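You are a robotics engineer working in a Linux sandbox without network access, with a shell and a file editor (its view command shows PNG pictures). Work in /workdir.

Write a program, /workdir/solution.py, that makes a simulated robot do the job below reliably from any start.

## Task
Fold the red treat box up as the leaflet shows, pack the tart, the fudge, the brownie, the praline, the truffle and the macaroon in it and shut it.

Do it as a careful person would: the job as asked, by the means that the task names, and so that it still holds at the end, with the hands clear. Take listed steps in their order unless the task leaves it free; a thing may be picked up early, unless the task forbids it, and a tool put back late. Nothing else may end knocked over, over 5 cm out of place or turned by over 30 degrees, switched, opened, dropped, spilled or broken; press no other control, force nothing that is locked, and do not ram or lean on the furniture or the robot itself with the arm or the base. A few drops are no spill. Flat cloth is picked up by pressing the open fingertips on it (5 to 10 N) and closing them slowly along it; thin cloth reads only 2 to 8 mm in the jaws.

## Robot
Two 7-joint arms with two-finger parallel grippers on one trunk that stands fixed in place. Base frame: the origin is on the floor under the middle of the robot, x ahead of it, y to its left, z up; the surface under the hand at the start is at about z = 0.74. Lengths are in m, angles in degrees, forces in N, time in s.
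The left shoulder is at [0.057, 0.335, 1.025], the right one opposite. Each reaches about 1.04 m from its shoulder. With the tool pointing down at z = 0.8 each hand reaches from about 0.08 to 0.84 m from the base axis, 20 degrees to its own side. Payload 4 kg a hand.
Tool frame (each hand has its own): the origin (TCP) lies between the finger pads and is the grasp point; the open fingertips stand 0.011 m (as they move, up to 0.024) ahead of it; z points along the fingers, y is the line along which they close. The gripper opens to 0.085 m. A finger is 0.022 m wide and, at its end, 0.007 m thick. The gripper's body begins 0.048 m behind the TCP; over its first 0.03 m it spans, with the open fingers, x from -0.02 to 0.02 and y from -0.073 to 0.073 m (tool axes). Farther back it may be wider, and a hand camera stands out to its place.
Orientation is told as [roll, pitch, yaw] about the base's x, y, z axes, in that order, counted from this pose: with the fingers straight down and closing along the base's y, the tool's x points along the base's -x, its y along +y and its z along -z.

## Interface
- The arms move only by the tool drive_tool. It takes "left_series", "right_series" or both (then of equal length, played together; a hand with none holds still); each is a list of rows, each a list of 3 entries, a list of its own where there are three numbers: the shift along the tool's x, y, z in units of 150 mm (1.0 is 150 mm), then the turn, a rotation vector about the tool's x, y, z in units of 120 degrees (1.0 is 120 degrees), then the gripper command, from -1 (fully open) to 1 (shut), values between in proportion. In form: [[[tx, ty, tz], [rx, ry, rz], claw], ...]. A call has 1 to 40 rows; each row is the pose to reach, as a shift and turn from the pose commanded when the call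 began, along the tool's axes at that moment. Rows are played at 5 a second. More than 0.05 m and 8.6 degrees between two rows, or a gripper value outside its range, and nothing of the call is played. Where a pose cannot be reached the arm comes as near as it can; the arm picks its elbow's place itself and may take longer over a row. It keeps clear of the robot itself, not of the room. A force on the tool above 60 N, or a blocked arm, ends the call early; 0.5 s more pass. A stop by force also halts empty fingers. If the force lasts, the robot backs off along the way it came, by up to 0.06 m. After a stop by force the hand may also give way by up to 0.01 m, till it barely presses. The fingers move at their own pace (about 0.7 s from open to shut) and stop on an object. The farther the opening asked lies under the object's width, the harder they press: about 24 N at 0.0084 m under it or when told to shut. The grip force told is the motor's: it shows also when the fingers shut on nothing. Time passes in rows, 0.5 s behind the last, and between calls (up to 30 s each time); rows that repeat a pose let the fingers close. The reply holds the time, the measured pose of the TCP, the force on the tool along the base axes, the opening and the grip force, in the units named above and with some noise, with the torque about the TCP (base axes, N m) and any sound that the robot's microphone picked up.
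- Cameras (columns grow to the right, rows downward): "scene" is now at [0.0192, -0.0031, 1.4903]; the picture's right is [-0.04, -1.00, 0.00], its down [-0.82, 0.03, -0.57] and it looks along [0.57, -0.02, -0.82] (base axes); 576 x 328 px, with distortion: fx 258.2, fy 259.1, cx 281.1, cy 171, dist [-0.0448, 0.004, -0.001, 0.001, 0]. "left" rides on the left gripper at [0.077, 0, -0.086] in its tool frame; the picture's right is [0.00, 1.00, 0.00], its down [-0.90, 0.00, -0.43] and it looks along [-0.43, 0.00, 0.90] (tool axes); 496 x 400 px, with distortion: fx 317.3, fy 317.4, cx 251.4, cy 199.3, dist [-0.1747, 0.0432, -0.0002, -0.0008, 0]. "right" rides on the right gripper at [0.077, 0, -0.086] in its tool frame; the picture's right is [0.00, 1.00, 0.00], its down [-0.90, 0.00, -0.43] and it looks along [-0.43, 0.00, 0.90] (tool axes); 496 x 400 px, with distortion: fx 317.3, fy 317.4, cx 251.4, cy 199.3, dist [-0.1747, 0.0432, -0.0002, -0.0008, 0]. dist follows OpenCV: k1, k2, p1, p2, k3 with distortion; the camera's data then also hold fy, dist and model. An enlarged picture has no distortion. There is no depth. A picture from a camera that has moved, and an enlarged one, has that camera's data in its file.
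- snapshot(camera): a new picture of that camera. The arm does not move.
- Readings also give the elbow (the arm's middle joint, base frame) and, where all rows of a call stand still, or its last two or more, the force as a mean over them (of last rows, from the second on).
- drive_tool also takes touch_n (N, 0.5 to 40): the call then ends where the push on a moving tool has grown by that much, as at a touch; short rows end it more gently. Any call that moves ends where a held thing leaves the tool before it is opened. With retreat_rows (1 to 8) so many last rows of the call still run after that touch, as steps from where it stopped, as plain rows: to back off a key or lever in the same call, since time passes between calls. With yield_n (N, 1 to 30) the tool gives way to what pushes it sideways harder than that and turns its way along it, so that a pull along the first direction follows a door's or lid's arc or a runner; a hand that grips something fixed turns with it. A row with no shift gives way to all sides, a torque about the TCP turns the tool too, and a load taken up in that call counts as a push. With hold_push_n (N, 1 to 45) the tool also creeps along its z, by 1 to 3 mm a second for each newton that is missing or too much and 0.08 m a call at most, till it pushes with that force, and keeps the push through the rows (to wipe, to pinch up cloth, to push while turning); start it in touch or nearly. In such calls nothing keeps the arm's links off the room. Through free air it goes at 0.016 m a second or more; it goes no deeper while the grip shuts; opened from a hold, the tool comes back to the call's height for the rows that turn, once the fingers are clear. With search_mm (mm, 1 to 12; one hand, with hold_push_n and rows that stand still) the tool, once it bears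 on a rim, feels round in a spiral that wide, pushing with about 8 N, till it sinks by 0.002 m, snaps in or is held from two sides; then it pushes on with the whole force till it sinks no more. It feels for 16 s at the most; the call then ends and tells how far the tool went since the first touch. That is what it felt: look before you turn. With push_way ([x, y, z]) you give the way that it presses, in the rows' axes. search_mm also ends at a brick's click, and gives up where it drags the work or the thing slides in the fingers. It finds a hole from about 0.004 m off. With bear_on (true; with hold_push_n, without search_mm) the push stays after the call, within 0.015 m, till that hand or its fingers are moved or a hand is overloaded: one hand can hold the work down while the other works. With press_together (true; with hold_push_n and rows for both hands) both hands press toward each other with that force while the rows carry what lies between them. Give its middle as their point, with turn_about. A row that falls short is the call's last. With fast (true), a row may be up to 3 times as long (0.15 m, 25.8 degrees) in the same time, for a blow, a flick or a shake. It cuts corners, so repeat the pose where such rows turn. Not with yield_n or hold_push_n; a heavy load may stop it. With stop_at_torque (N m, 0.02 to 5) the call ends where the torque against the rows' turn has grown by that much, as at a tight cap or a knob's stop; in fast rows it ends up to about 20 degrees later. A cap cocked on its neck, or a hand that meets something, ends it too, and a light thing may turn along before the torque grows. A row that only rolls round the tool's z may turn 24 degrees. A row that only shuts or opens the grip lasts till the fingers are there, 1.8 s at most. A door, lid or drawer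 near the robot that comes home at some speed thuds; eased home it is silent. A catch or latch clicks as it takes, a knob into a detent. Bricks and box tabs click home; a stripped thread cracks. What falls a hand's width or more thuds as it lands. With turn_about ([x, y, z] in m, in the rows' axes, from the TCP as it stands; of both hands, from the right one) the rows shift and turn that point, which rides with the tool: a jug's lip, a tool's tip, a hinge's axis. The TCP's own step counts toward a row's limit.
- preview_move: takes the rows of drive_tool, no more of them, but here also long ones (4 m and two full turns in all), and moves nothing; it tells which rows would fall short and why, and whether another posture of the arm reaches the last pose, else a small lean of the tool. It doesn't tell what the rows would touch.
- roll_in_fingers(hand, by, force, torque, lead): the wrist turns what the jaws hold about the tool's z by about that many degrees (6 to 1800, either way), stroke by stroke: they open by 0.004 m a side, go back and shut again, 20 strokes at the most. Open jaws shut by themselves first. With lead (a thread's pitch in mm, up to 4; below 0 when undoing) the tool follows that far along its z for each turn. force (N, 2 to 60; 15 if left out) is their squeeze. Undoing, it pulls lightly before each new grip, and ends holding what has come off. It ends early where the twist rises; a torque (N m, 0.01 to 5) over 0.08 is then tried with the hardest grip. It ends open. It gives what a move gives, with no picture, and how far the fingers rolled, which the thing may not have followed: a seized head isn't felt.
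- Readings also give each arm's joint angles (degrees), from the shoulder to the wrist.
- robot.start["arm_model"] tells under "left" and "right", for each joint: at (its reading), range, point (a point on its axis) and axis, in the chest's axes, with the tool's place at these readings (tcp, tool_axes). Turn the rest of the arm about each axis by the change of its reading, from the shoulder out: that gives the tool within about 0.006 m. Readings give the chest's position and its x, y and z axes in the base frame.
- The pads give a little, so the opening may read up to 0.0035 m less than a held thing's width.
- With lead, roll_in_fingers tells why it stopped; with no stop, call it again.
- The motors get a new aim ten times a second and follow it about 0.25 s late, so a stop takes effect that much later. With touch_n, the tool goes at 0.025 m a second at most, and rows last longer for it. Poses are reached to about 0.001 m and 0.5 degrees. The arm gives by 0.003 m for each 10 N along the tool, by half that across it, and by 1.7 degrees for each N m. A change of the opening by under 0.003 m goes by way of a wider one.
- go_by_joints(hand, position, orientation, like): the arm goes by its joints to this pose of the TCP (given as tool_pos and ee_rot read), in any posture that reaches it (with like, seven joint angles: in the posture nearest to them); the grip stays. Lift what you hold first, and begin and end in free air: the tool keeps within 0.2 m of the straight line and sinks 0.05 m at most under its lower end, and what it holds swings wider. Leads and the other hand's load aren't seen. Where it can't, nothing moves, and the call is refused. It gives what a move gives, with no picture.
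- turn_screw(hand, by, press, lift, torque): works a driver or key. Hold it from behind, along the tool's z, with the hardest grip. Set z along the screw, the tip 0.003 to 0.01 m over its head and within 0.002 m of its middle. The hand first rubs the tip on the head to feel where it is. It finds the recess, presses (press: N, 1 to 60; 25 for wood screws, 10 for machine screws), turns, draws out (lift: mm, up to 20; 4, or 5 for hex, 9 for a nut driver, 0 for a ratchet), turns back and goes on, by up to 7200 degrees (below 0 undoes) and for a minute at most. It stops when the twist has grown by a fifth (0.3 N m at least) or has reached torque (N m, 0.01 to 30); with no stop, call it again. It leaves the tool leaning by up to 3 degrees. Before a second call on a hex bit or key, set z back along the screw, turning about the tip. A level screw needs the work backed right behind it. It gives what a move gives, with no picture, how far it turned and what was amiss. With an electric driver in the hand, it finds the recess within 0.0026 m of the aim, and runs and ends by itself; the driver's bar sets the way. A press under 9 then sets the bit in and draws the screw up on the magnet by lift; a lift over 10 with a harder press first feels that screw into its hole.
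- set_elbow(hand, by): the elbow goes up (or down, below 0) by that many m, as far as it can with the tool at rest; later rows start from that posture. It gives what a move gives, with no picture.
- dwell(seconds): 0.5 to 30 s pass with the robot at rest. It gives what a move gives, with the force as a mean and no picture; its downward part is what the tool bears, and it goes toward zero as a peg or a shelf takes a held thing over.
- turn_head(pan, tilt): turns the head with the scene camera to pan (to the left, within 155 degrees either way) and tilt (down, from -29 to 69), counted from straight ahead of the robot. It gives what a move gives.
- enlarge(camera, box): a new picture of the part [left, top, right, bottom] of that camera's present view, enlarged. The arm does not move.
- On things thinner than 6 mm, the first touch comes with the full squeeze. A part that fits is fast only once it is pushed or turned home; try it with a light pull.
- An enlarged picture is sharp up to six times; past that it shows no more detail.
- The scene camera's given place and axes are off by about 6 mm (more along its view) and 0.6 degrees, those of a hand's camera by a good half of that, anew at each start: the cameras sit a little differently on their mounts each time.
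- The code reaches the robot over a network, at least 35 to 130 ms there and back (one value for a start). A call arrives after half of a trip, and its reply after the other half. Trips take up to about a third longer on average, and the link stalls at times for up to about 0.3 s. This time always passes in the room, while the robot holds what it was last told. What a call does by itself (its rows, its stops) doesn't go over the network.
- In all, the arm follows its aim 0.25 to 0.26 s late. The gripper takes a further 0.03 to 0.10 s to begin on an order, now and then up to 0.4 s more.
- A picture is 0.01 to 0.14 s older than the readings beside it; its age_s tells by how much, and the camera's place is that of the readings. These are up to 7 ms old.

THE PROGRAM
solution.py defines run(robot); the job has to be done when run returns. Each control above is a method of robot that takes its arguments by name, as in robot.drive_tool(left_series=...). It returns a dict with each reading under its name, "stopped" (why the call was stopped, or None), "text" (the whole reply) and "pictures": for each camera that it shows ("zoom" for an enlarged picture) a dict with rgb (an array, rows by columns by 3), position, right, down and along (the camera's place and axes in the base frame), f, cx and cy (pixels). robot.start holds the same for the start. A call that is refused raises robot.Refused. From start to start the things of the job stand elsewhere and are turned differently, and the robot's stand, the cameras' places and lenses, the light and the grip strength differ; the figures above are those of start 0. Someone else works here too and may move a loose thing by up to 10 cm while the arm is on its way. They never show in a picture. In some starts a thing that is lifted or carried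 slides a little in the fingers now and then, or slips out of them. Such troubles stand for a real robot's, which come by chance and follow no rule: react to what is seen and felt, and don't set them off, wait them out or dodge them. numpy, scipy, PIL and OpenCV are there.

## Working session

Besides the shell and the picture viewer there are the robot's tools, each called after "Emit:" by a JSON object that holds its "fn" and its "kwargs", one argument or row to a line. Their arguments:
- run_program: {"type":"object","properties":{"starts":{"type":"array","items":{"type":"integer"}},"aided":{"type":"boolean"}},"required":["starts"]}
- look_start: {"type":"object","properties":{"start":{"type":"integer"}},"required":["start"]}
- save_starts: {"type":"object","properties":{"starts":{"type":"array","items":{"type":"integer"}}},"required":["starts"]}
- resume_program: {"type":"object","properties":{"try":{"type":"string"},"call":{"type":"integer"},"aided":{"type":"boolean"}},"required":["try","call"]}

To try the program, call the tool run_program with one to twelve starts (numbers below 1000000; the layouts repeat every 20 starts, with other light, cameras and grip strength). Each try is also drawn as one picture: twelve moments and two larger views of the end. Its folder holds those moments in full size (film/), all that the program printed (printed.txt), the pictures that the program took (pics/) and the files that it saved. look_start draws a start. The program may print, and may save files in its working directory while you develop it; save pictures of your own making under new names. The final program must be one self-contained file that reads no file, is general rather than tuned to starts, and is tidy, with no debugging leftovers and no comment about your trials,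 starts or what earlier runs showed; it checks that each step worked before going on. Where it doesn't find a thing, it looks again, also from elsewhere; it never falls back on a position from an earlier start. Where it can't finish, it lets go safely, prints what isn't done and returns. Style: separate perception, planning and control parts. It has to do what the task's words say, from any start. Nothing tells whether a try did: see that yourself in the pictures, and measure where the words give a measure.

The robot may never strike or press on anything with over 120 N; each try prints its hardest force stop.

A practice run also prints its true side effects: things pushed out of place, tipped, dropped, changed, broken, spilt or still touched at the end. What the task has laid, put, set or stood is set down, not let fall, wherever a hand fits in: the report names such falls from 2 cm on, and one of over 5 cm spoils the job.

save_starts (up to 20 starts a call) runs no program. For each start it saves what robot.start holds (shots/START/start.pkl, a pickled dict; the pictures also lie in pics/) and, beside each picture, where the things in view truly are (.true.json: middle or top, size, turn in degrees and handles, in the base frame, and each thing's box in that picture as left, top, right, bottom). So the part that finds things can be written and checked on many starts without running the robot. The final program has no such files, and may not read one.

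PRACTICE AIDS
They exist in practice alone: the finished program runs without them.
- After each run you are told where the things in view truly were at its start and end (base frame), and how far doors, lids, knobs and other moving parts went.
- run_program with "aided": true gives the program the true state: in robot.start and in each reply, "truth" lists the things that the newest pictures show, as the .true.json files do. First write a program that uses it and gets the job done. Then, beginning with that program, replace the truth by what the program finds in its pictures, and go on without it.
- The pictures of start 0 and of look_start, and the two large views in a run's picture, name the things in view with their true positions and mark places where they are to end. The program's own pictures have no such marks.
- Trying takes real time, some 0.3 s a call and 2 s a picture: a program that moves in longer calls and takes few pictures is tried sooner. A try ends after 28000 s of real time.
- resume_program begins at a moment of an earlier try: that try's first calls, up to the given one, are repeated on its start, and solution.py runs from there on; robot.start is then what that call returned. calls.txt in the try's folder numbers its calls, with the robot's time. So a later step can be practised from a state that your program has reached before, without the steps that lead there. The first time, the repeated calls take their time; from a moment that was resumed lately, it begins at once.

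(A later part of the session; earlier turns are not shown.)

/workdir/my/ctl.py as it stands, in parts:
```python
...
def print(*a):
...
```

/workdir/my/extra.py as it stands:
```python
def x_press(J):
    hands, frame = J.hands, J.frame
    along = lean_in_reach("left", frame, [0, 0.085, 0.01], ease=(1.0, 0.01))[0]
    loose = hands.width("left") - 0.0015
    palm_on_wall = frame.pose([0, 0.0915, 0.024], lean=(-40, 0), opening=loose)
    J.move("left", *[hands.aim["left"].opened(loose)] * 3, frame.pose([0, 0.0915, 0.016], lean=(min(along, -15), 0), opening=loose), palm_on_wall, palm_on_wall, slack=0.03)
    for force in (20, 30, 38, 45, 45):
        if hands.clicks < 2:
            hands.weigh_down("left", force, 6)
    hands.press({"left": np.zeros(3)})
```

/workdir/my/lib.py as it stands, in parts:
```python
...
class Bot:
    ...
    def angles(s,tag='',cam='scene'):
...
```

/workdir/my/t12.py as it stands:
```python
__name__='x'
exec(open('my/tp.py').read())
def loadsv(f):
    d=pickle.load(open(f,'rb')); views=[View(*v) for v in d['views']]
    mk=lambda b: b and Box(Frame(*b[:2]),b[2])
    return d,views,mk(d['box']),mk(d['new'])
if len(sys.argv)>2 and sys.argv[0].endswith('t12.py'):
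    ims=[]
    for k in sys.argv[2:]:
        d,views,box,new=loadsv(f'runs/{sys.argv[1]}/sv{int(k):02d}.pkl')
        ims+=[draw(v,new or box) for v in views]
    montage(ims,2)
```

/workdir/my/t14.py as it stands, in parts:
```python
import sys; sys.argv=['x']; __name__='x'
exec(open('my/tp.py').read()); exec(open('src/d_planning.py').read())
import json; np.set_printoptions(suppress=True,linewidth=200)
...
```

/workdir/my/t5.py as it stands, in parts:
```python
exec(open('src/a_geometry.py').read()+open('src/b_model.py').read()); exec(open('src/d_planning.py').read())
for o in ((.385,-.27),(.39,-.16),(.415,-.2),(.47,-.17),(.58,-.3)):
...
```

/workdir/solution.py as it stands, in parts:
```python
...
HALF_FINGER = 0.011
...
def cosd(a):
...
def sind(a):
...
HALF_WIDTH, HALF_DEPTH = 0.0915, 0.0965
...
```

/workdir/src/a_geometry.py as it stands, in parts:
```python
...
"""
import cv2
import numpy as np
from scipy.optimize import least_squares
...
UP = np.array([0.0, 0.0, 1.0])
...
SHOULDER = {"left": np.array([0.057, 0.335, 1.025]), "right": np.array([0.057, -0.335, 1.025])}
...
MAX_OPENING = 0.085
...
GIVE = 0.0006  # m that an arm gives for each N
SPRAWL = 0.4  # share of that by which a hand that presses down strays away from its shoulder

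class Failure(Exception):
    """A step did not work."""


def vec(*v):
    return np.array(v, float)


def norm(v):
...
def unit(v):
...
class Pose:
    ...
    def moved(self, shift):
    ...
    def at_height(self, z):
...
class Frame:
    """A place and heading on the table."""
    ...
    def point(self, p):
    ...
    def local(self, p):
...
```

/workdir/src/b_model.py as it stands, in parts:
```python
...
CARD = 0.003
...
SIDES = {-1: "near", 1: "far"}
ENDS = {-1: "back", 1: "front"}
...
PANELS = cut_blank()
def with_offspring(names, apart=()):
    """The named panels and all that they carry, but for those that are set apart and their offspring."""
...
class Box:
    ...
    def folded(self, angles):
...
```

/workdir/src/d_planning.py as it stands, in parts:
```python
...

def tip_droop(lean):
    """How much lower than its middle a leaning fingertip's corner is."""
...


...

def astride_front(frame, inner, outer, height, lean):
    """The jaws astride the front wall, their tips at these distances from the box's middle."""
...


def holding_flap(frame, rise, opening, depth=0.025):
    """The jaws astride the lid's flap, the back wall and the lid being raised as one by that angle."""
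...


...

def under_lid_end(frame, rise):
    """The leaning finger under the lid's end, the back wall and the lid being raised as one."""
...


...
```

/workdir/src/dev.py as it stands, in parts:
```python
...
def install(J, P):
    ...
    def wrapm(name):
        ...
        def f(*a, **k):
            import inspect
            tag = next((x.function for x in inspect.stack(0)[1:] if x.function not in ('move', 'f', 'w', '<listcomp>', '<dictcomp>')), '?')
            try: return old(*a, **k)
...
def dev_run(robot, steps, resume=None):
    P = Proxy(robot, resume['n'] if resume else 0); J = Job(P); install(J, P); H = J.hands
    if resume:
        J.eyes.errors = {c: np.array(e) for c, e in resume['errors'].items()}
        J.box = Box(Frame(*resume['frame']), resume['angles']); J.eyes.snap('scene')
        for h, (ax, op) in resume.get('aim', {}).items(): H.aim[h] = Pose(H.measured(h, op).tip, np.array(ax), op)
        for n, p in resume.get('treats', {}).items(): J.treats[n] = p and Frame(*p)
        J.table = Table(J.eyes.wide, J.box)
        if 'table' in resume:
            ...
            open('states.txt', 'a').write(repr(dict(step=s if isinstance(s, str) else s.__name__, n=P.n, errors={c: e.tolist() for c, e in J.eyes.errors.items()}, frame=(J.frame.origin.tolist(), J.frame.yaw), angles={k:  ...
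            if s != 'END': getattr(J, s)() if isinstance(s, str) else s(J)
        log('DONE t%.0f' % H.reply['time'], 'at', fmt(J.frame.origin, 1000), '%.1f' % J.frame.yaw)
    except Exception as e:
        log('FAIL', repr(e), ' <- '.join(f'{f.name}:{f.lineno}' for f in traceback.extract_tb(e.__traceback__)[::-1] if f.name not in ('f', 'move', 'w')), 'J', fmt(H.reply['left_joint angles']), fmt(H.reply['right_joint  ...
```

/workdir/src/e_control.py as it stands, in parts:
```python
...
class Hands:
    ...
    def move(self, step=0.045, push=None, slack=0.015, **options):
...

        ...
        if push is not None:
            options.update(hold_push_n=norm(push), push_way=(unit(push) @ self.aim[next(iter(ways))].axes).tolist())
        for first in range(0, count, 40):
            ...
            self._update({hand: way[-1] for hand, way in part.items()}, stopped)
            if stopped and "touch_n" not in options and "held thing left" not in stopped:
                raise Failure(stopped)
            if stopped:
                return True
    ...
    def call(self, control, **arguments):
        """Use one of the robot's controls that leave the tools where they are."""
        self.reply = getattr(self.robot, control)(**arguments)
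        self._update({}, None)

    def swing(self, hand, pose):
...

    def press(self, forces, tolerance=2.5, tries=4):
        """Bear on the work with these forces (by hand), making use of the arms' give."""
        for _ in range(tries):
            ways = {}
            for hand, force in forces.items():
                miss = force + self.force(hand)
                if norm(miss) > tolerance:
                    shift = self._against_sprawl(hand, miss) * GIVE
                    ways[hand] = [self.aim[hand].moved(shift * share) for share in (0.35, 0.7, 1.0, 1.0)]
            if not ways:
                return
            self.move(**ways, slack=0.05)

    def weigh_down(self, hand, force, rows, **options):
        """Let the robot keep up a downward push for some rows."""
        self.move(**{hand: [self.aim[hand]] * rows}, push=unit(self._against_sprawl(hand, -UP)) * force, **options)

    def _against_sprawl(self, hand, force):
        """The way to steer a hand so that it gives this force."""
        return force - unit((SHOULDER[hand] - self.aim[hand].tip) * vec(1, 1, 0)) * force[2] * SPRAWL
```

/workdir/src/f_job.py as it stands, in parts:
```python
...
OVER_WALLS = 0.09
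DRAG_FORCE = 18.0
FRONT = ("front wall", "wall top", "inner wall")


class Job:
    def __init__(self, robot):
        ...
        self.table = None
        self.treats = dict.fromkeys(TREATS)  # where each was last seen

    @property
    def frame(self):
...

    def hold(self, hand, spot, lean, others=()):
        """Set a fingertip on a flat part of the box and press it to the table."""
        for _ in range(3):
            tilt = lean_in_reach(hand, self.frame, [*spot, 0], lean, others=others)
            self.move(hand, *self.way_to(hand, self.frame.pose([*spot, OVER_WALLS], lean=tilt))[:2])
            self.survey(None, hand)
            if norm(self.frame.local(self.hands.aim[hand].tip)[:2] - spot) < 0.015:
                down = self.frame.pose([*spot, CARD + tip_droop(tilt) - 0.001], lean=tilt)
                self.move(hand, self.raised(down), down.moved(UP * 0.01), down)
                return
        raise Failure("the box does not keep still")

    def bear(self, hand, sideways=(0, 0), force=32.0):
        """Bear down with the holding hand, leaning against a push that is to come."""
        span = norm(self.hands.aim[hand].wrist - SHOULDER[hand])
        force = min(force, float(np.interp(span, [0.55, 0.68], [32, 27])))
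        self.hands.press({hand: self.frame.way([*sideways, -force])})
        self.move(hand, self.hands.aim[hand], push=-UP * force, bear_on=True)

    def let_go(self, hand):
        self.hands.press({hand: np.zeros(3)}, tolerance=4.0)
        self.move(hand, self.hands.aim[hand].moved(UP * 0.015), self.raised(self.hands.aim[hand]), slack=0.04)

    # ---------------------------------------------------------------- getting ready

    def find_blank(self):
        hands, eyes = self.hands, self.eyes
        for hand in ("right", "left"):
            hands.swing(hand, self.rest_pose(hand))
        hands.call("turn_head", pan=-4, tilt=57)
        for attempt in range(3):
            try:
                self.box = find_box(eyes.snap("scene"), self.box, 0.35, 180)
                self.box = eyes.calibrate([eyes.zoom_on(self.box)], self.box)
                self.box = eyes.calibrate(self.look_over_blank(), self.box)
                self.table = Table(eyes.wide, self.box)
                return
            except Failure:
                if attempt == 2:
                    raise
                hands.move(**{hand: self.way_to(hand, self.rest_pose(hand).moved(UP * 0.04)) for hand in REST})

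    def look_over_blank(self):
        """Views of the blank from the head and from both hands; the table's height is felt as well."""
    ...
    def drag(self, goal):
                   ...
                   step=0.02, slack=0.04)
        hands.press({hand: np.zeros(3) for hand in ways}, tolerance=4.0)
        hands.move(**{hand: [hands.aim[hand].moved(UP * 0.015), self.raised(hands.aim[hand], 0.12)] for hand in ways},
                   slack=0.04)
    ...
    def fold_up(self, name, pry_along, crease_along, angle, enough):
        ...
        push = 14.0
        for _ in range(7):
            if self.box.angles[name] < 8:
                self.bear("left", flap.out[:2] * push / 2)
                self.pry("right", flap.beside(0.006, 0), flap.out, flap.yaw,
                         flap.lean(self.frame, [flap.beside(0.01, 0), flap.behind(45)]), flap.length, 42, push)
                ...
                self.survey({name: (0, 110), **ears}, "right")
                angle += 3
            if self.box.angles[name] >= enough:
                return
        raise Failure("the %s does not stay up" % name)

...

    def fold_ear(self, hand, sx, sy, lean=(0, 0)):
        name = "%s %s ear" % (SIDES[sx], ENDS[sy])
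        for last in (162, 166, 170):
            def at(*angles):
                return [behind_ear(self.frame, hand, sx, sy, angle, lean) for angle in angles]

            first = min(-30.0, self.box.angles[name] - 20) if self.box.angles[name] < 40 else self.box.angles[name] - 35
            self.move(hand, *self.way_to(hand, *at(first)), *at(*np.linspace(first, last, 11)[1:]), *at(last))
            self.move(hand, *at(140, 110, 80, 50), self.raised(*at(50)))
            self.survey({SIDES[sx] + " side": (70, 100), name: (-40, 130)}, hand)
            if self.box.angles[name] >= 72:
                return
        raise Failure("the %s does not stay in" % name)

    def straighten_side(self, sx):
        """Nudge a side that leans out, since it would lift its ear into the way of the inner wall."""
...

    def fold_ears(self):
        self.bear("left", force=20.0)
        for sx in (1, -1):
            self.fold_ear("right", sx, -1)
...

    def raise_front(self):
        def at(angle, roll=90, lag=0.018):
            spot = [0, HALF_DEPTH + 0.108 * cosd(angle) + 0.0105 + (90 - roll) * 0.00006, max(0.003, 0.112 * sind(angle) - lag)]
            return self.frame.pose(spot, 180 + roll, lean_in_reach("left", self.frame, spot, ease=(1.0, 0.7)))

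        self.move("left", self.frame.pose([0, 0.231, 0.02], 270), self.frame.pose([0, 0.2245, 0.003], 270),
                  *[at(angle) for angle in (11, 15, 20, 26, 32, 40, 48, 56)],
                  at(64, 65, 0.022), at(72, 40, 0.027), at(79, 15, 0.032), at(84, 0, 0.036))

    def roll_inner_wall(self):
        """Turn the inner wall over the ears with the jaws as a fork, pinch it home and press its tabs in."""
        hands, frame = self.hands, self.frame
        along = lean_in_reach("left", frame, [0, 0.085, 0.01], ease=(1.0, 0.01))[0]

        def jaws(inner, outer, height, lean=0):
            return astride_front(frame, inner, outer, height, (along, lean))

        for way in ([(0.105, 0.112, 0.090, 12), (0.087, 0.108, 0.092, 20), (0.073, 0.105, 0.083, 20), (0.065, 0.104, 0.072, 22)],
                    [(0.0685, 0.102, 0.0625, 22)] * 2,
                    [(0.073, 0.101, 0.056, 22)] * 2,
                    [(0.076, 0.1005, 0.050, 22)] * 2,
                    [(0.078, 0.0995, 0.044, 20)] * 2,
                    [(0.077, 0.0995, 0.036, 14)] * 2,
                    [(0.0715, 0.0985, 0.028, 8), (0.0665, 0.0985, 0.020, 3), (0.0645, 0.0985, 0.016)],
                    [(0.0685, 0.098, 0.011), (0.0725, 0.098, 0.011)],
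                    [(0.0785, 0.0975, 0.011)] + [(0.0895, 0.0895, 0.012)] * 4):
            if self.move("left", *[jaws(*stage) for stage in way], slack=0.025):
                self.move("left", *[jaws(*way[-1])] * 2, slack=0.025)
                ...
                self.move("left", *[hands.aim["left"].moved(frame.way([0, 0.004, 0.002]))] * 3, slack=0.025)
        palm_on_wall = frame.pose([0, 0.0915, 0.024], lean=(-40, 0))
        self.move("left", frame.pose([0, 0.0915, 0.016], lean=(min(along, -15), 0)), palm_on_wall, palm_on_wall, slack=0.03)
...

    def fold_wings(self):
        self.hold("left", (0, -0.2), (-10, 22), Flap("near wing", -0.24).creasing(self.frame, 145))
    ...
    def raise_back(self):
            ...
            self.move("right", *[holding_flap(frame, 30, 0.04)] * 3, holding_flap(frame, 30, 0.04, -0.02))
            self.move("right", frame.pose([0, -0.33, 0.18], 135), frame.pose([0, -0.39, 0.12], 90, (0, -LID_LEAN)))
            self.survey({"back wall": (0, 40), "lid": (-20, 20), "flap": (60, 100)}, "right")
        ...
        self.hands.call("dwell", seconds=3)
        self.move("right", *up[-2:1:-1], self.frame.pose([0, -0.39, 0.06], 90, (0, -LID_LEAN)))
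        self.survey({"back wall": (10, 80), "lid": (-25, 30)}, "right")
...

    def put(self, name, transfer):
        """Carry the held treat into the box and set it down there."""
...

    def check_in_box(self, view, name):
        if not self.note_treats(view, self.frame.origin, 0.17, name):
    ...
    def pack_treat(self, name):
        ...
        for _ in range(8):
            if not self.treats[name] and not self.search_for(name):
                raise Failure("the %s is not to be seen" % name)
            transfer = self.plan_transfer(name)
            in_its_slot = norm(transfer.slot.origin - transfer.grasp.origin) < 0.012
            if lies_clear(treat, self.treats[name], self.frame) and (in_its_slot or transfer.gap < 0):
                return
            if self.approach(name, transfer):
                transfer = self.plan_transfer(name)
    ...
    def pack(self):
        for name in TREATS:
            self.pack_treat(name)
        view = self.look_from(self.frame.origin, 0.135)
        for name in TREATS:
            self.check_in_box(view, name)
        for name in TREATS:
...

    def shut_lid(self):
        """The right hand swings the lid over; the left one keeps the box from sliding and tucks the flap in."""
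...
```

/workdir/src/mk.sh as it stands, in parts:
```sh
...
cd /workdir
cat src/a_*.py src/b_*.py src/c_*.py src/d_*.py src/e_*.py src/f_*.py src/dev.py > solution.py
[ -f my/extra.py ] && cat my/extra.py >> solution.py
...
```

```bash
cd /workdir && cp -r src my/src_047
python3 - <<'E'
p='src/a_geometry.py'; s=open(p).read()
s=s.replace('''class Failure(Exception):
    """A step did not work."""
''','''class Failure(Exception):
    """A step did not work."""


class Blocked(Failure):
    """An arm could not follow its aim."""
''')
open(p,'w').write(s)

p='src/e_control.py'; s=open(p).read()
s=s.replace('''            if stopped and "touch_n" not in options and "held thing left" not in stopped:
                raise Failure(stopped)
''','''            if stopped and "touch_n" not in options and "held thing left" not in stopped:
                raise (Blocked if "blocked" in stopped else Failure)(stopped)
''')
s=s.replace('''        self.reply = getattr(self.robot, control)(**arguments)
        self._update({}, None)
''','''        with suppress(self.robot.Refused):
            self.reply = getattr(self.robot, control)(**arguments)
            self._update({}, None)
''')
a=s.index('    def press(self'); s=s[:a]+'''    def press(self, forces, tolerance=2.5, tries=4):
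        """Bear on the work with these forces (by hand), making use of the arms' give."""
        for _ in range(tries):
            ways = {}
            for hand, force in forces.items():
                miss = force + self.force(hand)
                if norm(miss) > tolerance:
                    shift = (miss - self.inward(hand) * miss[2] * SPRAWL) * GIVE
                    ways[hand] = [self.aim[hand].moved(shift * share) for share in (0.35, 0.7, 1.0, 1.0)]
            if not ways:
                return
            self.move(**ways, slack=0.05)

    def ease_off(self, *hands):
        self.press({hand: np.zeros(3) for hand in hands}, tolerance=4.0)

    def inward(self, hand):
        """The level way from a hand to its shoulder."""
        return unit((SHOULDER[hand] - self.aim[hand].tip) * vec(1, 1, 0))
'''
open(p,'w').write(s)
p='src/a_geometry.py'; s=open(p).read()
s=s.replace('''import cv2
import numpy''','''from contextlib import suppress

import cv2
import numpy''')
open(p,'w').write(s)

p='src/d_planning.py'; s=open(p).read()
s=s.replace('''def tip_droop(lean):''','''def bearable(hand, pose):
    """How hard an arm can bear down at a pose; stretched out, it gives too much."""
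    return float(np.interp(norm((pose.tip - SHOULDER[hand])[:2]), [0.6, 0.79, 0.87, 0.93], [32, 27, 20, 17]))


def tip_droop(lean):''')
open(p,'w').write(s)

p='src/f_job.py'; s=open(p).read()
def rep(a,b,n=1):
    global s
    assert s.count(a)>=1,a
    s=s.replace(a,b)
def between(a,b,new):
    global s
    i=s.index(a); j=s.index(b,i) if b else len(s); s=s[:i]+new+s[j:]
rep('''        self.treats = dict.fromkeys(TREATS)  # where each was last seen
''','''        self.treats = dict.fromkeys(TREATS)  # where each was last seen
        self.slots = {}  # where each was let go of in the box, in box axes
''')
between('    def hold(self','    # ---------------------------------------------------------------- getting ready','''    def hold(self, hand, spot, lean, others=()):
        """Set a fingertip on a flat part of the box, to press it to the table."""
        for _ in range(7):
            tip = self.frame.local(self.hands.aim[hand].tip)
            tilt = lean_in_reach(hand, self.frame, [*spot, 0], lean, others=others)
            down = self.frame.pose([*spot, CARD + tip_droop(tilt) - 0.001], lean=tilt)
            if norm(tip[:2] - spot) > 0.015 or tip[2] > OVER_WALLS + 0.01:
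                self.move(hand, self.raised(self.hands.aim[hand]), self.raised(down).at_height(max(self.hands.aim[hand].tip[2], self.raised(down).tip[2])), self.raised(down))
                self.survey(None, hand)
            elif tip[2] > 0.025:
                self.move(hand, self.raised(down), down.moved(UP * 0.01), down)
                self.survey()
            else:
                return
        raise Failure("the box does not keep still")

    def bear(self, hand, sideways=(0, 0), most=32.0):
        """Bear down with the holding hand, leaning against a push that is to come."""
        force = min(most, bearable(hand, self.hands.aim[hand]))
        try:
            self.hands.press({hand: self.frame.way([*sideways, -force])})
            self.move(hand, self.hands.aim[hand], push=-UP * force, bear_on=True)
        except Blocked:
            if force < 15:
                raise
            self.bear(hand, sideways, force - 3)

    def let_go(self, hand):
        self.hands.ease_off(hand)
        self.move(hand, self.hands.aim[hand].moved(UP * 0.015), self.raised(self.hands.aim[hand]), slack=0.04)

    def withdraw(self):
        """Let go of the work and bring both hands to rest."""
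        hands = self.hands
        for hand in REST:
            with suppress(Failure):
                hands.ease_off(hand)
                if hands.holds(hand):
                    self.move(hand, *[hands.aim[hand].opened(min(hands.width(hand) + 0.02, MAX_OPENING))] * 3, slack=0.04)
            with suppress(Failure):
                pose, rest = hands.aim[hand], self.rest_pose(hand)
                back = pose.moved(-0.04 * pose.axes[:, 2])
                self.move(hand, back, back.at_height(max(back.tip[2], rest.tip[2])), slack=0.1)
                self.move(hand, rest, slack=0.1)

    def attempt(self, step, folds):
        """Do a step. Where it fails: let go, see how the box and these folds stand, and try again."""
        for tries_left in (2, 1, 0):
            try:
                return step(self)
            except Failure:
                self.withdraw()
                if not tries_left:
                    raise
                if self.table:
                    self.survey({name: span for name in PANELS for ending, span in folds.items() if name.endswith(ending)})

''')
rep('''                self.move(hand, self.raised(self.hands.aim[hand]), self.raised(down).at_height(max(self.hands.aim[hand].tip[2], self.raised(down).tip[2])), self.raised(down))
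''','''                self.move(hand, *self.way_to(hand, self.raised(down)))
''')
between('    def find_blank(self)','    def look_over_blank','''    def find_blank(self):
        hands, eyes = self.hands, self.eyes
        for hand in ("right", "left"):
            hands.swing(hand, self.rest_pose(hand))
        for pan, tilt in ((-4, 57), (-18, 52), (10, 52)):
            hands.call("turn_head", pan=pan, tilt=tilt)
            with suppress(Failure):
                self.box = find_box(eyes.snap("scene"), self.box, 0.35, 180)
                self.box = eyes.calibrate([eyes.zoom_on(self.box)], self.box)
                self.box = eyes.calibrate(self.look_over_blank(), self.box)
                self.table = Table(eyes.wide, self.box)
                return
            self.withdraw()
        raise Failure("the flat box is not to be seen")

''')
rep('''        hands.press({hand: np.zeros(3) for hand in ways}, tolerance=4.0)
''','''        hands.ease_off(*ways)
''')
rep('''        for _ in range(7):
            if self.box.angles[name] < 8:''','''        for _ in range(7):
            if self.box.angles[name] >= enough:
                return
            if self.box.angles[name] < 8:''')
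rep('''                angle += 3
            if self.box.angles[name] >= enough:
                return
        raise Failure("the %s does not stay up" % name)''','''                angle = min(angle + 3, 160)
        if self.box.angles[name] < enough - 4:
            raise Failure("the %s does not stay up" % name)''')
between('    def fold_ear(self','    def straighten_side','''    def fold_ear(self, hand, sx, sy, lean=(0, 0)):
        def at(*angles):
            return [behind_ear(self.frame, hand, sx, sy, angle, lean) for angle in angles]

        name = "%s %s ear" % (SIDES[sx], ENDS[sy])
        for last in (162, 166, 170):
            if self.box.angles[name] < 72:
                first = min(-30.0, self.box.angles[name] - 20) if self.box.angles[name] < 40 else self.box.angles[name] - 35
                self.move(hand, *self.way_to(hand, *at(first)), *at(*np.linspace(first, last, 11)[1:]), *at(last))
                self.move(hand, *at(140, 110, 80, 50), self.raised(*at(50)))
                self.survey({SIDES[sx] + " side": (70, 100), name: (-40, 130)}, hand)
        if self.box.angles[name] < 72:
            raise Failure("the %s does not stay in" % name)

''')
rep('''    def fold_ears(self):
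        self.bear("left", force=20.0)''','''    def fold_ears(self):
        self.hold("left", (0, 0.058), (-10, 22))
        self.bear("left", most=20.0)''')
rep('force=20.0','most=20.0')
between('''        palm_on_wall = frame.pose''','    def fold_wings','''        if hands.width("left") > 0.016:
            raise Failure("the inner wall does not go down behind the ears")
        return along

    def press_tabs_home(self, along):
        """Lean the pinching hand along the wall and press on the wall's top with the palm, the pinch barely holding."""
        hands, frame = self.hands, self.frame
        loose = min(hands.width("left"), 0.0095) - 0.001
        leaning, on_wall = (frame.pose([0, 0.0915, height], lean=(lean, 0), opening=loose)
                            for height, lean in ((0.016, min(along, -15)), (0.022, -40)))
        self.move("left", *[hands.aim["left"].opened(loose)] * 3, leaning, on_wall, on_wall, slack=0.03)
        for force, evened in ((30, 1), (38, 1), (45, 0.5), (45, 0), (45, 1), (45, 0.5)):
            if hands.clicks < 2:
                way = unit(hands.inward("left") * vec(0.5, 1, 0) * SPRAWL * evened - UP)
                with suppress(Blocked):
                    self.move("left", *[hands.aim["left"]] * 7, push=way * (force - 0.01))
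        hands.ease_off("left")
        if hands.clicks < 2:
            raise Failure("the inner wall's tabs do not click home")
        self.box = self.box.folded({"front wall": 90.0, "wall top": 82.0, "inner wall": 98.0,
                                    "near front ear": 90.0, "far front ear": 90.0})

    def slide_tray(self):
        """Draw the tray along by its pinched front wall, and let go of it."""
        hands = self.hands
        self.move("left", *[hands.aim["left"].opened(0.0)] * 3, slack=0.03)
        self.let_go("right")
        self.survey()
        shift = slide_forward(self.table, self.frame)
        self.move("left", hands.aim["left"].moved(shift), step=0.02)
        self.box = Box(Frame(self.frame.origin + shift, self.frame.yaw), self.box.angles)
        opened = hands.aim["left"].opened(0.03)
        self.move("left", opened, opened, opened.moved(UP * 0.005), slack=0.03)
        hands.move(left=[self.raised(opened)], right=[self.frame.pose([-0.1, -0.34, 0.1])])
        hands.call("set_elbow", hand="left", by=0.2)

    def fold_front(self):
        if self.hands.clicks < 2:
            self.hold("right", (0, -0.056), (0, -20))
            self.catch_front()
            self.raise_front()
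            self.press_tabs_home(self.roll_inner_wall())
            self.slide_tray()

''')
rep('''"""Turn the inner wall over the ears with the jaws as a fork, pinch it home and press its tabs in."""''','''"""Turn the inner wall over the ears with the jaws as a fork and pinch it to them; tell the hand's lean."""''')
between('    def put(self','    def check_in_box','''    def set_down(self, treat, transfer, place):
        """Lower the held treat till it meets something; tell whether it is down at the place, or gone."""
        hands, down = self.hands, gripping(place, transfer.pitch, treat.grip)
        hands.touch("left", down.tip - UP * 0.004 - hands.aim["left"].tip)
        return hands.aim["left"].tip[2] < down.tip[2] + 0.012 or not hands.holds("left")

    def carry_in(self, treat, transfer):
        """Bring the held treat down on the box's floor, unless it slips away."""
        start = transfer.grasp
        for _ in range(3):
            if self.move("left", *transfer.carrying(self.frame, start, treat.grip)):
                return
            before = self.frame
            self.survey()
            if norm(self.frame.origin - before.origin) < 0.005 and self.set_down(treat, transfer, transfer.slot):
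                return
            self.move("left", self.raised(self.hands.aim["left"]))
            start, (_, transfer.slot) = transfer.slot, choose_slot(treat, transfer.pitch, self.frame, self.packed())
        raise Failure("there is no room in the box")

    def put(self, name, transfer):
        """Set the held treat down in the box or, failing that, back where it was."""
        hands, treat = self.hands, TREATS[name]
        self.treats[name] = None
        try:
            self.carry_in(treat, transfer)
        except Failure:
            self.move("left", *self.way_to("left", self.raised(gripping(transfer.grasp, transfer.pitch, treat.grip))))
            self.set_down(treat, transfer, transfer.grasp)
            raise
        if hands.holds("left"):
            self.treats[name] = transfer.slot
            self.slots[name] = Frame(self.frame.local(transfer.slot.origin), transfer.slot.yaw - self.frame.yaw)
        self.move("left", *[hands.aim["left"].opened(treat.width + LEAVING_PLAY)] * 3)

''')
rep('''            if not self.treats[name] and not self.search_for(name):
                raise Failure("the %s is not to be seen" % name)
''','''            if not self.treats[name] and not self.search_for(name):
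                if name not in self.slots:
                    raise Failure("the %s is not to be seen" % name)
                print("The %s was set down in the box, but is not made out there or anywhere else." % name)
                self.treats[name] = Frame(self.frame.point(self.slots[name].origin), self.frame.yaw + self.slots[name].yaw)
                return
''')
rep('''            self.pack_treat(name)
        view = self.look_from(self.frame.origin, 0.135)
''','''            self.pack_treat(name)
        self.survey()
        view = self.look_from(self.frame.origin, 0.135)
''')
between('    def shut_lid(self)',None,'''    def swing_lid_in(self):
        """The right hand swings the lid over; the left one keeps the box from sliding and tucks the flap in."""
        frame = self.frame

        def left(y, z, lean):
            return frame.pose([0, y, z], lean=(0, lean))

        behind = behind_lid(frame, 0.06)
        self.move("left", *self.way_to("left", left(0.125, 0.075, 30)), left(0.114, 0.04, 30), left(0.1055, 0.04, 30))
        self.move("right", behind.at_height(self.hands.aim["right"].tip[2]), behind,
                  *[under_lid_end(frame, rise) for rise in (22, 30, 38, 48, 58)],
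                  *[on_lid(frame, swing, 0.158) for swing in (65, 75, 85)],
                  *[on_lid(frame, *stage) for stage in ((95, 0.14), (105, 0.11), (115, 0.085))])
        down = [on_lid(frame, *stage) for stage in ((124, 0.075), (133, 0.07), (142, 0.06), (150, 0.055), (158, 0.05), (158, 0.05))]
        if self.move("right", *down, touch_n=14.0):
            raise Failure("the lid's wings catch on the sides")
        self.move("left", left(0.128, 0.045, 25), left(0.1235, 0.066, 25), *[left(y, 0.066, 25) for y in (0.1035, 0.0935, 0.0855, 0.0855)])
        self.move("right", *[on_lid(frame, swing, 0.05) for swing in (164, 164, 168, 168, 172, 172)], slack=0.025)
        self.move("left", left(0.0985, 0.068, 25), left(0.16, 0.08, 25))
        self.move("right", on_lid(frame, 176, 0.05), on_lid(frame, 176, 0.05), slack=0.025)
        self.hands.press({"right": np.zeros(3)})
        self.move("right", self.hands.aim["right"].moved(UP * 0.03), slack=0.025)

    def shut_lid(self):
        self.survey({"back wall": (10, 95), "lid": (-25, 95)} if self.box.angles["lid"] < 70 else None)
        if self.box.angles["lid"] < 70:
            self.swing_lid_in()
        over = on_lid(self.frame, 168, 0.15)
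        self.move("right", over.at_height(max(over.tip[2], self.hands.aim["right"].tip[2])), over, on_lid(self.frame, 176, 0.15), slack=0.025)
        self.move("right", *[self.hands.aim["right"]] * 8, push=-UP * 8)
        self.hands.call("dwell", seconds=4)
        self.let_go("right")
        self.hands.move(**{hand: self.way_to(hand, self.rest_pose(hand)) for hand in REST})
        self.box = self.box.folded({name: 90.0 for name in with_offspring(["back wall"]) + ["near back ear", "far back ear"]})
        self.hands.call("dwell", seconds=3)
        self.survey()
        self.box = self.box.folded({"back wall": 90.0, "lid": 91.0, "flap": 90.0})
        beyond = red_beyond(self.eyes.zoom_on(self.box), self.box)
        log('NOTE red beyond', beyond * 1e6)
        if beyond > SHUT_WITHIN:
            raise Failure("the lid does not stay shut")


LID_FOLDS = {"back wall": (0, 95), "lid": (-25, 95), "flap": (50, 110)}
STEPS = [  # what is to be done, how, and the folds (by their names' endings) that a failed try may leave at any angle
    ("find the flat box", Job.find_blank, {}),
    ("draw it into reach", Job.slide_blank, {}),
    ("fold up the sides", Job.fold_sides, {"side": (0, 110), "ear": (-40, 15)}),
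    ("turn the ears in", Job.fold_ears, {"side": (70, 100), "ear": (-40, 130)}),
    ("fold the front wall up and over the ears", Job.fold_front, {"front wall": (0, 95)}),
    ("fold up the lid's wings and flap", Job.fold_wings, {"wing": (0, 110), "flap": (0, 110)}),
    ("raise the back wall", Job.raise_back, LID_FOLDS),
    ("pack the treats", Job.pack, {}),
    ("shut the lid", Job.shut_lid, LID_FOLDS)]


def run(robot):
    job = Job(robot)
    for number, (_, step, folds) in enumerate(STEPS):
        try:
            job.attempt(step, folds)
        except Failure as failure:
            print("Stopped: %s. Not done: %s." % (failure, "; ".join(text for text, _, _ in STEPS[number:])))
            return
    print("The box is folded, packed and shut.")
''')
rep('''DRAG_FORCE = 18.0
''','''DRAG_FORCE = 18.0
SHUT_WITHIN = 150e-6  # m2 of card that may show outside the outline of a shut box
''')
rep('''frame.pose([0, -0.39, 0.12], 90, (0, -LID_LEAN)))''','''behind_lid(frame, 0.12))''')
rep('''self.frame.pose([0, -0.39, 0.06], 90, (0, -LID_LEAN)))''','''behind_lid(self.frame, 0.06))''')
open(p,'w').write(s)

p='src/d_planning.py'; s=open(p).read()
rep('''def under_lid_end(frame, rise):''','''def behind_lid(frame, height):
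    """The leaning finger clear of the open lid's end."""
    return frame.pose([0, -0.39, height], 90, (0, -LID_LEAN))


def under_lid_end(frame, rise):''')
open(p,'w').write(s)
E
sed -n '/def raise_back/,/def lid_rise/p' src/f_job.py
```

```text
    def raise_back(self):
        """Lift the lid by its flap until a finger fits under it, then push it up till the back wall stands."""
        self.let_go("left")
        self.hold("left", (0, 0.02), (0, 15))
        self.bear("left", most=20.0)
        for _ in range(3):
            frame = self.frame
            self.move("right", *self.way_to("right", holding_flap(frame, 0, 0.04, -0.04)), holding_flap(frame, 0, 0.04))
            self.move("right", *[holding_flap(frame, 0, 0)] * 3)
            self.move("right", *[holding_flap(frame, rise, 0) for rise in np.linspace(10, 60, 6)])
            self.hands.call("dwell", seconds=3)
            self.move("right", *[holding_flap(frame, rise, 0) for rise in (50, 40, 30)])
            self.move("right", *[holding_flap(frame, 30, 0.04)] * 3, holding_flap(frame, 30, 0.04, -0.02))
            self.move("right", frame.pose([0, -0.33, 0.18], 135), behind_lid(frame, 0.12))
            self.survey({"back wall": (0, 40), "lid": (-20, 20), "flap": (60, 100)}, "right")
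            if self.lid_rise() > 9:
                break
        else:
            raise Failure("the lid does not come off the table")
        self.move("right", self.frame.pose([0, -0.365, 0.02], 90, (0, -LID_LEAN)))
        up = [under_lid_end(self.frame, rise) for rise in (9, 16, 22, 30, 40, 50, 58)]
        up += [on_lid(self.frame, swing, 0.158) for swing in (65, 75, 85, 95)]
        self.move("right", *up)
        self.hands.call("dwell", seconds=3)
        self.move("right", *up[-2:1:-1], behind_lid(self.frame, 0.06))
        self.survey({"back wall": (10, 80), "lid": (-25, 30)}, "right")
        if self.box.angles["back wall"] < 20:
            raise Failure("the back wall does not stay raised")
        self.let_go("left")

    def lid_rise(self):
```

```bash
cd /workdir && python3 - <<'E'
def rep(a,b):
    global s
    assert s.count(a)>=1,a
    s=s.replace(a,b)
def between(a,b,new):
    global s
    i=s.index(a); j=s.index(b,i) if b else len(s); s=s[:i]+new+s[j:]
p='src/e_control.py'; s=open(p).read()
rep('hold_push_n=norm(push),','hold_push_n=round(norm(push), 2),')
open(p,'w').write(s)
p='src/f_job.py'; s=open(p).read()
rep('push=way * (force - 0.01))','push=way * force)')
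between('    def attempt(self','    # ---------------------------------------------------------------- getting ready','''    def attempt(self, step, folds):
        """Do a step. Where it fails: let go, see how the box and these folds stand, and try again."""
        search = {name: span for name in PANELS for ending, span in folds.items() if name.endswith(ending)}
        failures = []
        while len(failures) < 3:
            try:
                if failures and self.table:
                    self.look_from(self.frame.point([0.08, 0.1 + 0.06 * len(failures), 0]), 0.28)
                    self.survey(search, "left")
                return step(self)
            except Failure as failure:
                failures.append(failure)
                self.withdraw()
        raise failures[0]

''')
between('    def raise_front(self)','    def roll_inner_wall','''    def raise_front(self):
        """Stand the front wall up from under the inner wall's end, and open the jaws over the top."""
        def at(angle, roll=90, lag=0.018):
            spot = [0, HALF_DEPTH + 0.108 * cosd(angle) + 0.0105 + (90 - roll) * 0.00006, max(0.003, 0.112 * sind(angle) - lag)]
            return self.frame.pose(spot, 180 + roll, lean_in_reach("left", self.frame, spot, ease=(1.0, 0.7)))

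        self.move("left", self.frame.pose([0, 0.231, 0.02], 270), self.frame.pose([0, 0.2245, 0.003], 270),
                  *[at(angle) for angle in (11, 15, 20, 26, 32, 40, 48, 56)],
                  at(64, 65, 0.022), at(72, 40, 0.027), at(79, 15, 0.032), at(84, 0, 0.036))
        self.fork((0.105, 0.112, 0.090, 12), (0.087, 0.108, 0.092, 20), (0.073, 0.105, 0.083, 20), (0.065, 0.104, 0.072, 22))

    def raise_front_again(self):
        """Stand up a front wall that has sprung back half way, the open jaws reaching over its top."""
        stages = [(0.053 + 0.05 * cosd(angle), 0.102 + 0.05 * cosd(angle), 0.034 + 0.047 * sind(angle), 35)
                  for angle in np.linspace(self.box.angles["front wall"] - 25, 90, 6)]
        self.move("left", *self.way_to("left", astride_front(self.frame, *stages[0])))
        self.fork(*stages)

    def fork(self, *stages):
        """Take the jaws through places astride the front wall; the card's slipping on them is no reason to stop."""
        way = [astride_front(self.frame, *stage) for stage in stages]
        with suppress(Blocked):
            if not self.move("left", *way, slack=0.025):
                return
        self.move("left", way[-1], way[-1], slack=0.025)

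''')
between('    def roll_inner_wall','    def press_tabs_home','''    def roll_inner_wall(self):
        """Turn the inner wall over the ears with the jaws as a fork, and pinch it to them."""
        for stage in ((0.0685, 0.102, 0.0625, 22), (0.073, 0.101, 0.056, 22), (0.076, 0.1005, 0.050, 22),
                      (0.078, 0.0995, 0.044, 20), (0.077, 0.0995, 0.036, 14)):
            self.fork(stage, stage)
        self.fork((0.0715, 0.0985, 0.028, 8), (0.0665, 0.0985, 0.020, 3), (0.0645, 0.0985, 0.016))
        self.fork((0.0685, 0.098, 0.011), (0.0725, 0.098, 0.011))
        self.fork((0.0785, 0.0975, 0.011), *[(0.0895, 0.0895, 0.012)] * 4)
        for _ in range(4):
            if self.hands.width("left") > 0.012:
                self.move("left", *[self.hands.aim["left"].moved(self.frame.way([0, 0.004, 0.002]))] * 3, slack=0.025)
        if self.hands.width("left") > 0.016:
            raise Failure("the inner wall does not go down behind the ears")

''')
rep('def press_tabs_home(self, along):','def press_tabs_home(self):')
rep('min(along, -15)','min(lean_along_front(frame), -15)')
rep('''            self.catch_front()
            self.raise_front()
            self.press_tabs_home(self.roll_inner_wall())
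''','''            if self.box.angles["front wall"] < 25:
                self.catch_front()
                self.raise_front()
            else:
                self.bear("right")
                self.raise_front_again()
            self.roll_inner_wall()
            self.press_tabs_home()
''')
between('    def raise_back(self)','    def lid_rise','''    def lift_by_flap(self):
        """Raise the lid by its flap for a while, so that it stays off the table."""
        frame = self.frame
        self.move("right", *self.way_to("right", holding_flap(frame, 0, 0.04, -0.04)), holding_flap(frame, 0, 0.04))
        self.move("right", *[holding_flap(frame, 0, 0)] * 3)
        if not self.move("right", *[holding_flap(frame, rise, 0) for rise in np.linspace(10, 60, 6)]):
            self.hands.call("dwell", seconds=3)
            self.move("right", *[holding_flap(frame, rise, 0) for rise in (50, 40, 30)])
        self.move("right", *[holding_flap(frame, 30, 0.04)] * 3, holding_flap(frame, 30, 0.04, -0.02))
        self.move("right", frame.pose([0, -0.33, 0.18], 135), behind_lid(frame, 0.12))
        self.survey({"back wall": (0, 40), "lid": (-20, 20), "flap": (60, 100)}, "right")

    def raise_back(self):
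        """Lift the lid until a finger fits under it, then push it up till the back wall stands."""
        self.let_go("left")
        self.hold("left", (0, 0.02), (0, 15))
        self.bear("left", most=20.0)
        for _ in range(3):
            if self.lid_rise() < 9:
                self.lift_by_flap()
        if self.lid_rise() < 9:
            raise Failure("the lid does not come off the table")
        self.get_behind_lid(0.12)
        self.move("right", self.frame.pose([0, -0.365, 0.02], 90, (0, -LID_LEAN)))
        up = [under_lid_end(self.frame, rise) for rise in (9, 16, 22, 30, 40, 50, 58)]
        up += [on_lid(self.frame, swing, 0.158) for swing in (65, 75, 85, 95)]
        self.move("right", *up)
        self.hands.call("dwell", seconds=3)
        self.move("right", *up[-2:1:-1], behind_lid(self.frame, 0.06))
        self.survey({"back wall": (10, 80), "lid": (-25, 30)}, "right")
        if self.box.angles["back wall"] < 20:
            raise Failure("the back wall does not stay raised")
        self.let_go("left")

    def get_behind_lid(self, height):
        behind = behind_lid(self.frame, height)
        self.move("right", behind.at_height(self.hands.aim["right"].tip[2]), behind)

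''')
rep('''        behind = behind_lid(frame, 0.06)
''','')
rep('''        self.move("right", behind.at_height(self.hands.aim["right"].tip[2]), behind,
                  *[under_lid_end''','''        self.get_behind_lid(0.06)
        self.move("right", *[under_lid_end''')
open(p,'w').write(s)

p='src/d_planning.py'; s=open(p).read()
between('def astride_front','def holding_flap','''def lean_along_front(frame):
    """How far the left hand has to lean along the front wall to reach its foot."""
    return lean_in_reach("left", frame, [0, 0.085, 0.01], ease=(1.0, 0.01))[0]


def astride_front(frame, inner, outer, height, lean=0):
    """The jaws astride the front wall, their tips at these distances from the box's middle, the inner one so high."""
    along, opening = lean_along_front(frame), max(0.0, outer - inner) / cosd(lean)
    height += HALF_FINGER * sind(abs(along)) / 2 - opening / 2 * sind(lean)
    return frame.pose([0, (inner + outer) / 2, height], lean=(along, lean), opening=opening)


''')
open(p,'w').write(s)

p='src/dev.py'; s=open(p).read()
rep('''            if s != 'END': getattr(J, s)() if isinstance(s, str) else s(J)
''','''            if s == 'END': continue
            if not isinstance(s, str): s(J); continue
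            def logged(job):
                try: getattr(Job, s)(job)
                except Failure as e:
                    log('FAIL try', where(e)); raise
            J.attempt(logged, next(f for _, m, f in STEPS if m.__name__ == s))
''')
rep('''        log('FAIL', repr(e), ' <- '.join(f'{f.name}:{f.lineno}' for f in traceback.extract_tb(e.__traceback__)[::-1] if f.name not in ('f', 'move', 'w')), 'J', fmt(H.reply['left_joint angles']), fmt(H.reply['right_joint angles']))''','''        log('FAIL end', where(e))''')
rep('''    if resume:
        J.eyes.errors''','''    where = lambda e: ' '.join([repr(e)[:120], ' <- '.join(f'{f.name}:{f.lineno}' for f in traceback.extract_tb(e.__traceback__)[::-1] if f.name not in ('f', 'move', 'w', 'logged', 'dev_run')), 'J', fmt(H.reply['left_joint angles']), fmt(H.reply['right_joint angles'])])
    if resume:
        J.eyes.errors''')
rep("not in ('move', 'f', 'w',","not in ('move', 'f', 'w', 'fork', 'ease_off',")
rep('''        for h, (ax, op) in resume''','''        H.clicks = 2 * (J.box.angles['inner wall'] > 80)
        for h, (ax, op) in resume''')
rep("        for n, p in resume.get('treats', {}).items(): J.treats[n] = p and Frame(*p)\n","        for n, p in resume.get('treats', {}).items(): J.treats[n] = p and Frame(*p)\n")
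open(p,'w').write(s)
E
rm my/extra.py
ALL="['find_blank','slide_blank','fold_sides','fold_ears','fold_front','fold_wings','raise_back','pack','shut_lid']"; echo "ALL=\"$ALL\"" > my/all.sh
src/mk.sh "$ALL"; python3 -m pyflakes solution.py 2>&1 | head; sed -n '/def press_tabs_home/,/def fold_wings/p' src/f_job.py
```

```text
python3.13: No module named pyflakes
    def press_tabs_home(self):
        """Lean the pinching hand along the wall and press on the wall's top with the palm, the pinch barely holding."""
        hands, frame = self.hands, self.frame
        loose = min(hands.width("left"), 0.0095) - 0.001
        leaning, on_wall = (frame.pose([0, 0.0915, height], lean=(lean, 0), opening=loose)
                            for height, lean in ((0.016, min(lean_along_front(frame), -15)), (0.022, -40)))
        self.move("left", *[hands.aim["left"].opened(loose)] * 3, leaning, on_wall, on_wall, slack=0.03)
        for force, evened in ((30, 1), (38, 1), (45, 0.5), (45, 0), (45, 1), (45, 0.5)):
            if hands.clicks < 2:
                way = unit(hands.inward("left") * vec(0.5, 1, 0) * SPRAWL * evened - UP)
                with suppress(Blocked):
                    self.move("left", *[hands.aim["left"]] * 7, push=way * force)
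        hands.ease_off("left")
        if hands.clicks < 2:
            raise Failure("the inner wall's tabs do not click home")
        self.box = self.box.folded({"front wall": 90.0, "wall top": 82.0, "inner wall": 98.0,
                                    "near front ear": 90.0, "far front ear": 90.0})

    def slide_tray(self):
        """Draw the tray along by its pinched front wall, and let go of it."""
        hands = self.hands
        self.move("left", *[hands.aim["left"].opened(0.0)] * 3, slack=0.03)
        self.let_go("right")
        self.survey()
        shift = slide_forward(self.table, self.frame)
        self.move("left", hands.aim["left"].moved(shift), step=0.02)
        self.box = Box(Frame(self.frame.origin + shift, self.frame.yaw), self.box.angles)
        opened = hands.aim["left"].opened(0.03)
        self.move("left", opened, opened, opened.moved(UP * 0.005), slack=0.03)
        hands.move(left=[self.raised(opened)], right=[self.frame.pose([-0.1, -0.34, 0.1])])
        hands.call("set_elbow", hand="left", by=0.2)

    def fold_front(self):
        if self.hands.clicks < 2:
            self.hold("right", (0, -0.056), (0, -20))
            if self.box.angles["front wall"] < 25:
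                self.catch_front()
                self.raise_front()
            else:
                self.bear("right")
                self.raise_front_again()
            self.roll_inner_wall()
            self.press_tabs_home()
            self.slide_tray()

    def fold_wings(self):
```

```bash
cd /workdir && cat > my/chk.py <<'E'
import ast,builtins,sys,re,symtable
src=open(sys.argv[1]).read(); g={'__name__':'x'}
import os; os.chdir('/tmp'); exec(compile(src,'s','exec'),g)
def walk(t):
    for s in t.get_symbols():
        if s.is_global() and s.is_referenced() and s.get_name() not in g and not hasattr(builtins,s.get_name()): print('undefined',s.get_name(),'in',t.get_name())
    for c in t.get_children(): walk(c)
walk(symtable.symtable(src,'s','exec'))
tree=ast.parse(src); attrs={n.attr for n in ast.walk(tree) if isinstance(n,ast.Attribute) and isinstance(n.ctx,ast.Load)}; names={n.id for n in ast.walk(tree) if isinstance(n,ast.Name) and isinstance(n.ctx,ast.Load)}
for n in ast.walk(tree):
    if isinstance(n,(ast.FunctionDef,ast.ClassDef)) and n.name not in attrs|names and not n.name.startswith('__') and n.name!='run': print('unused',n.name)
for k in g:
    if k.isupper() and k not in names: print('unused',k)
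for cls in [n for n in tree.body if isinstance(n,ast.ClassDef)]:
    have={f.name for f in cls.body if isinstance(f,ast.FunctionDef)}|{n.attr for n in ast.walk(cls) if isinstance(n,ast.Attribute) and isinstance(n.ctx,ast.Store)}
    for n in ast.walk(cls):
        if isinstance(n,ast.Attribute) and isinstance(n.value,ast.Name) and n.value.id=='self' and n.attr not in have: print('no attr',cls.name,n.attr)
for n in ast.walk(tree):
    if isinstance(n,ast.Attribute) and (isinstance(n.value,ast.Name) and n.value.id=='hands' or isinstance(n.value,ast.Attribute) and n.value.attr=='hands') and not hasattr(g['Hands'],n.attr) and n.attr not in('aim','clicks','reply'): print('hands.',n.attr)
E
python3 my/chk.py /workdir/solution.py
```

```text
(no output)
```

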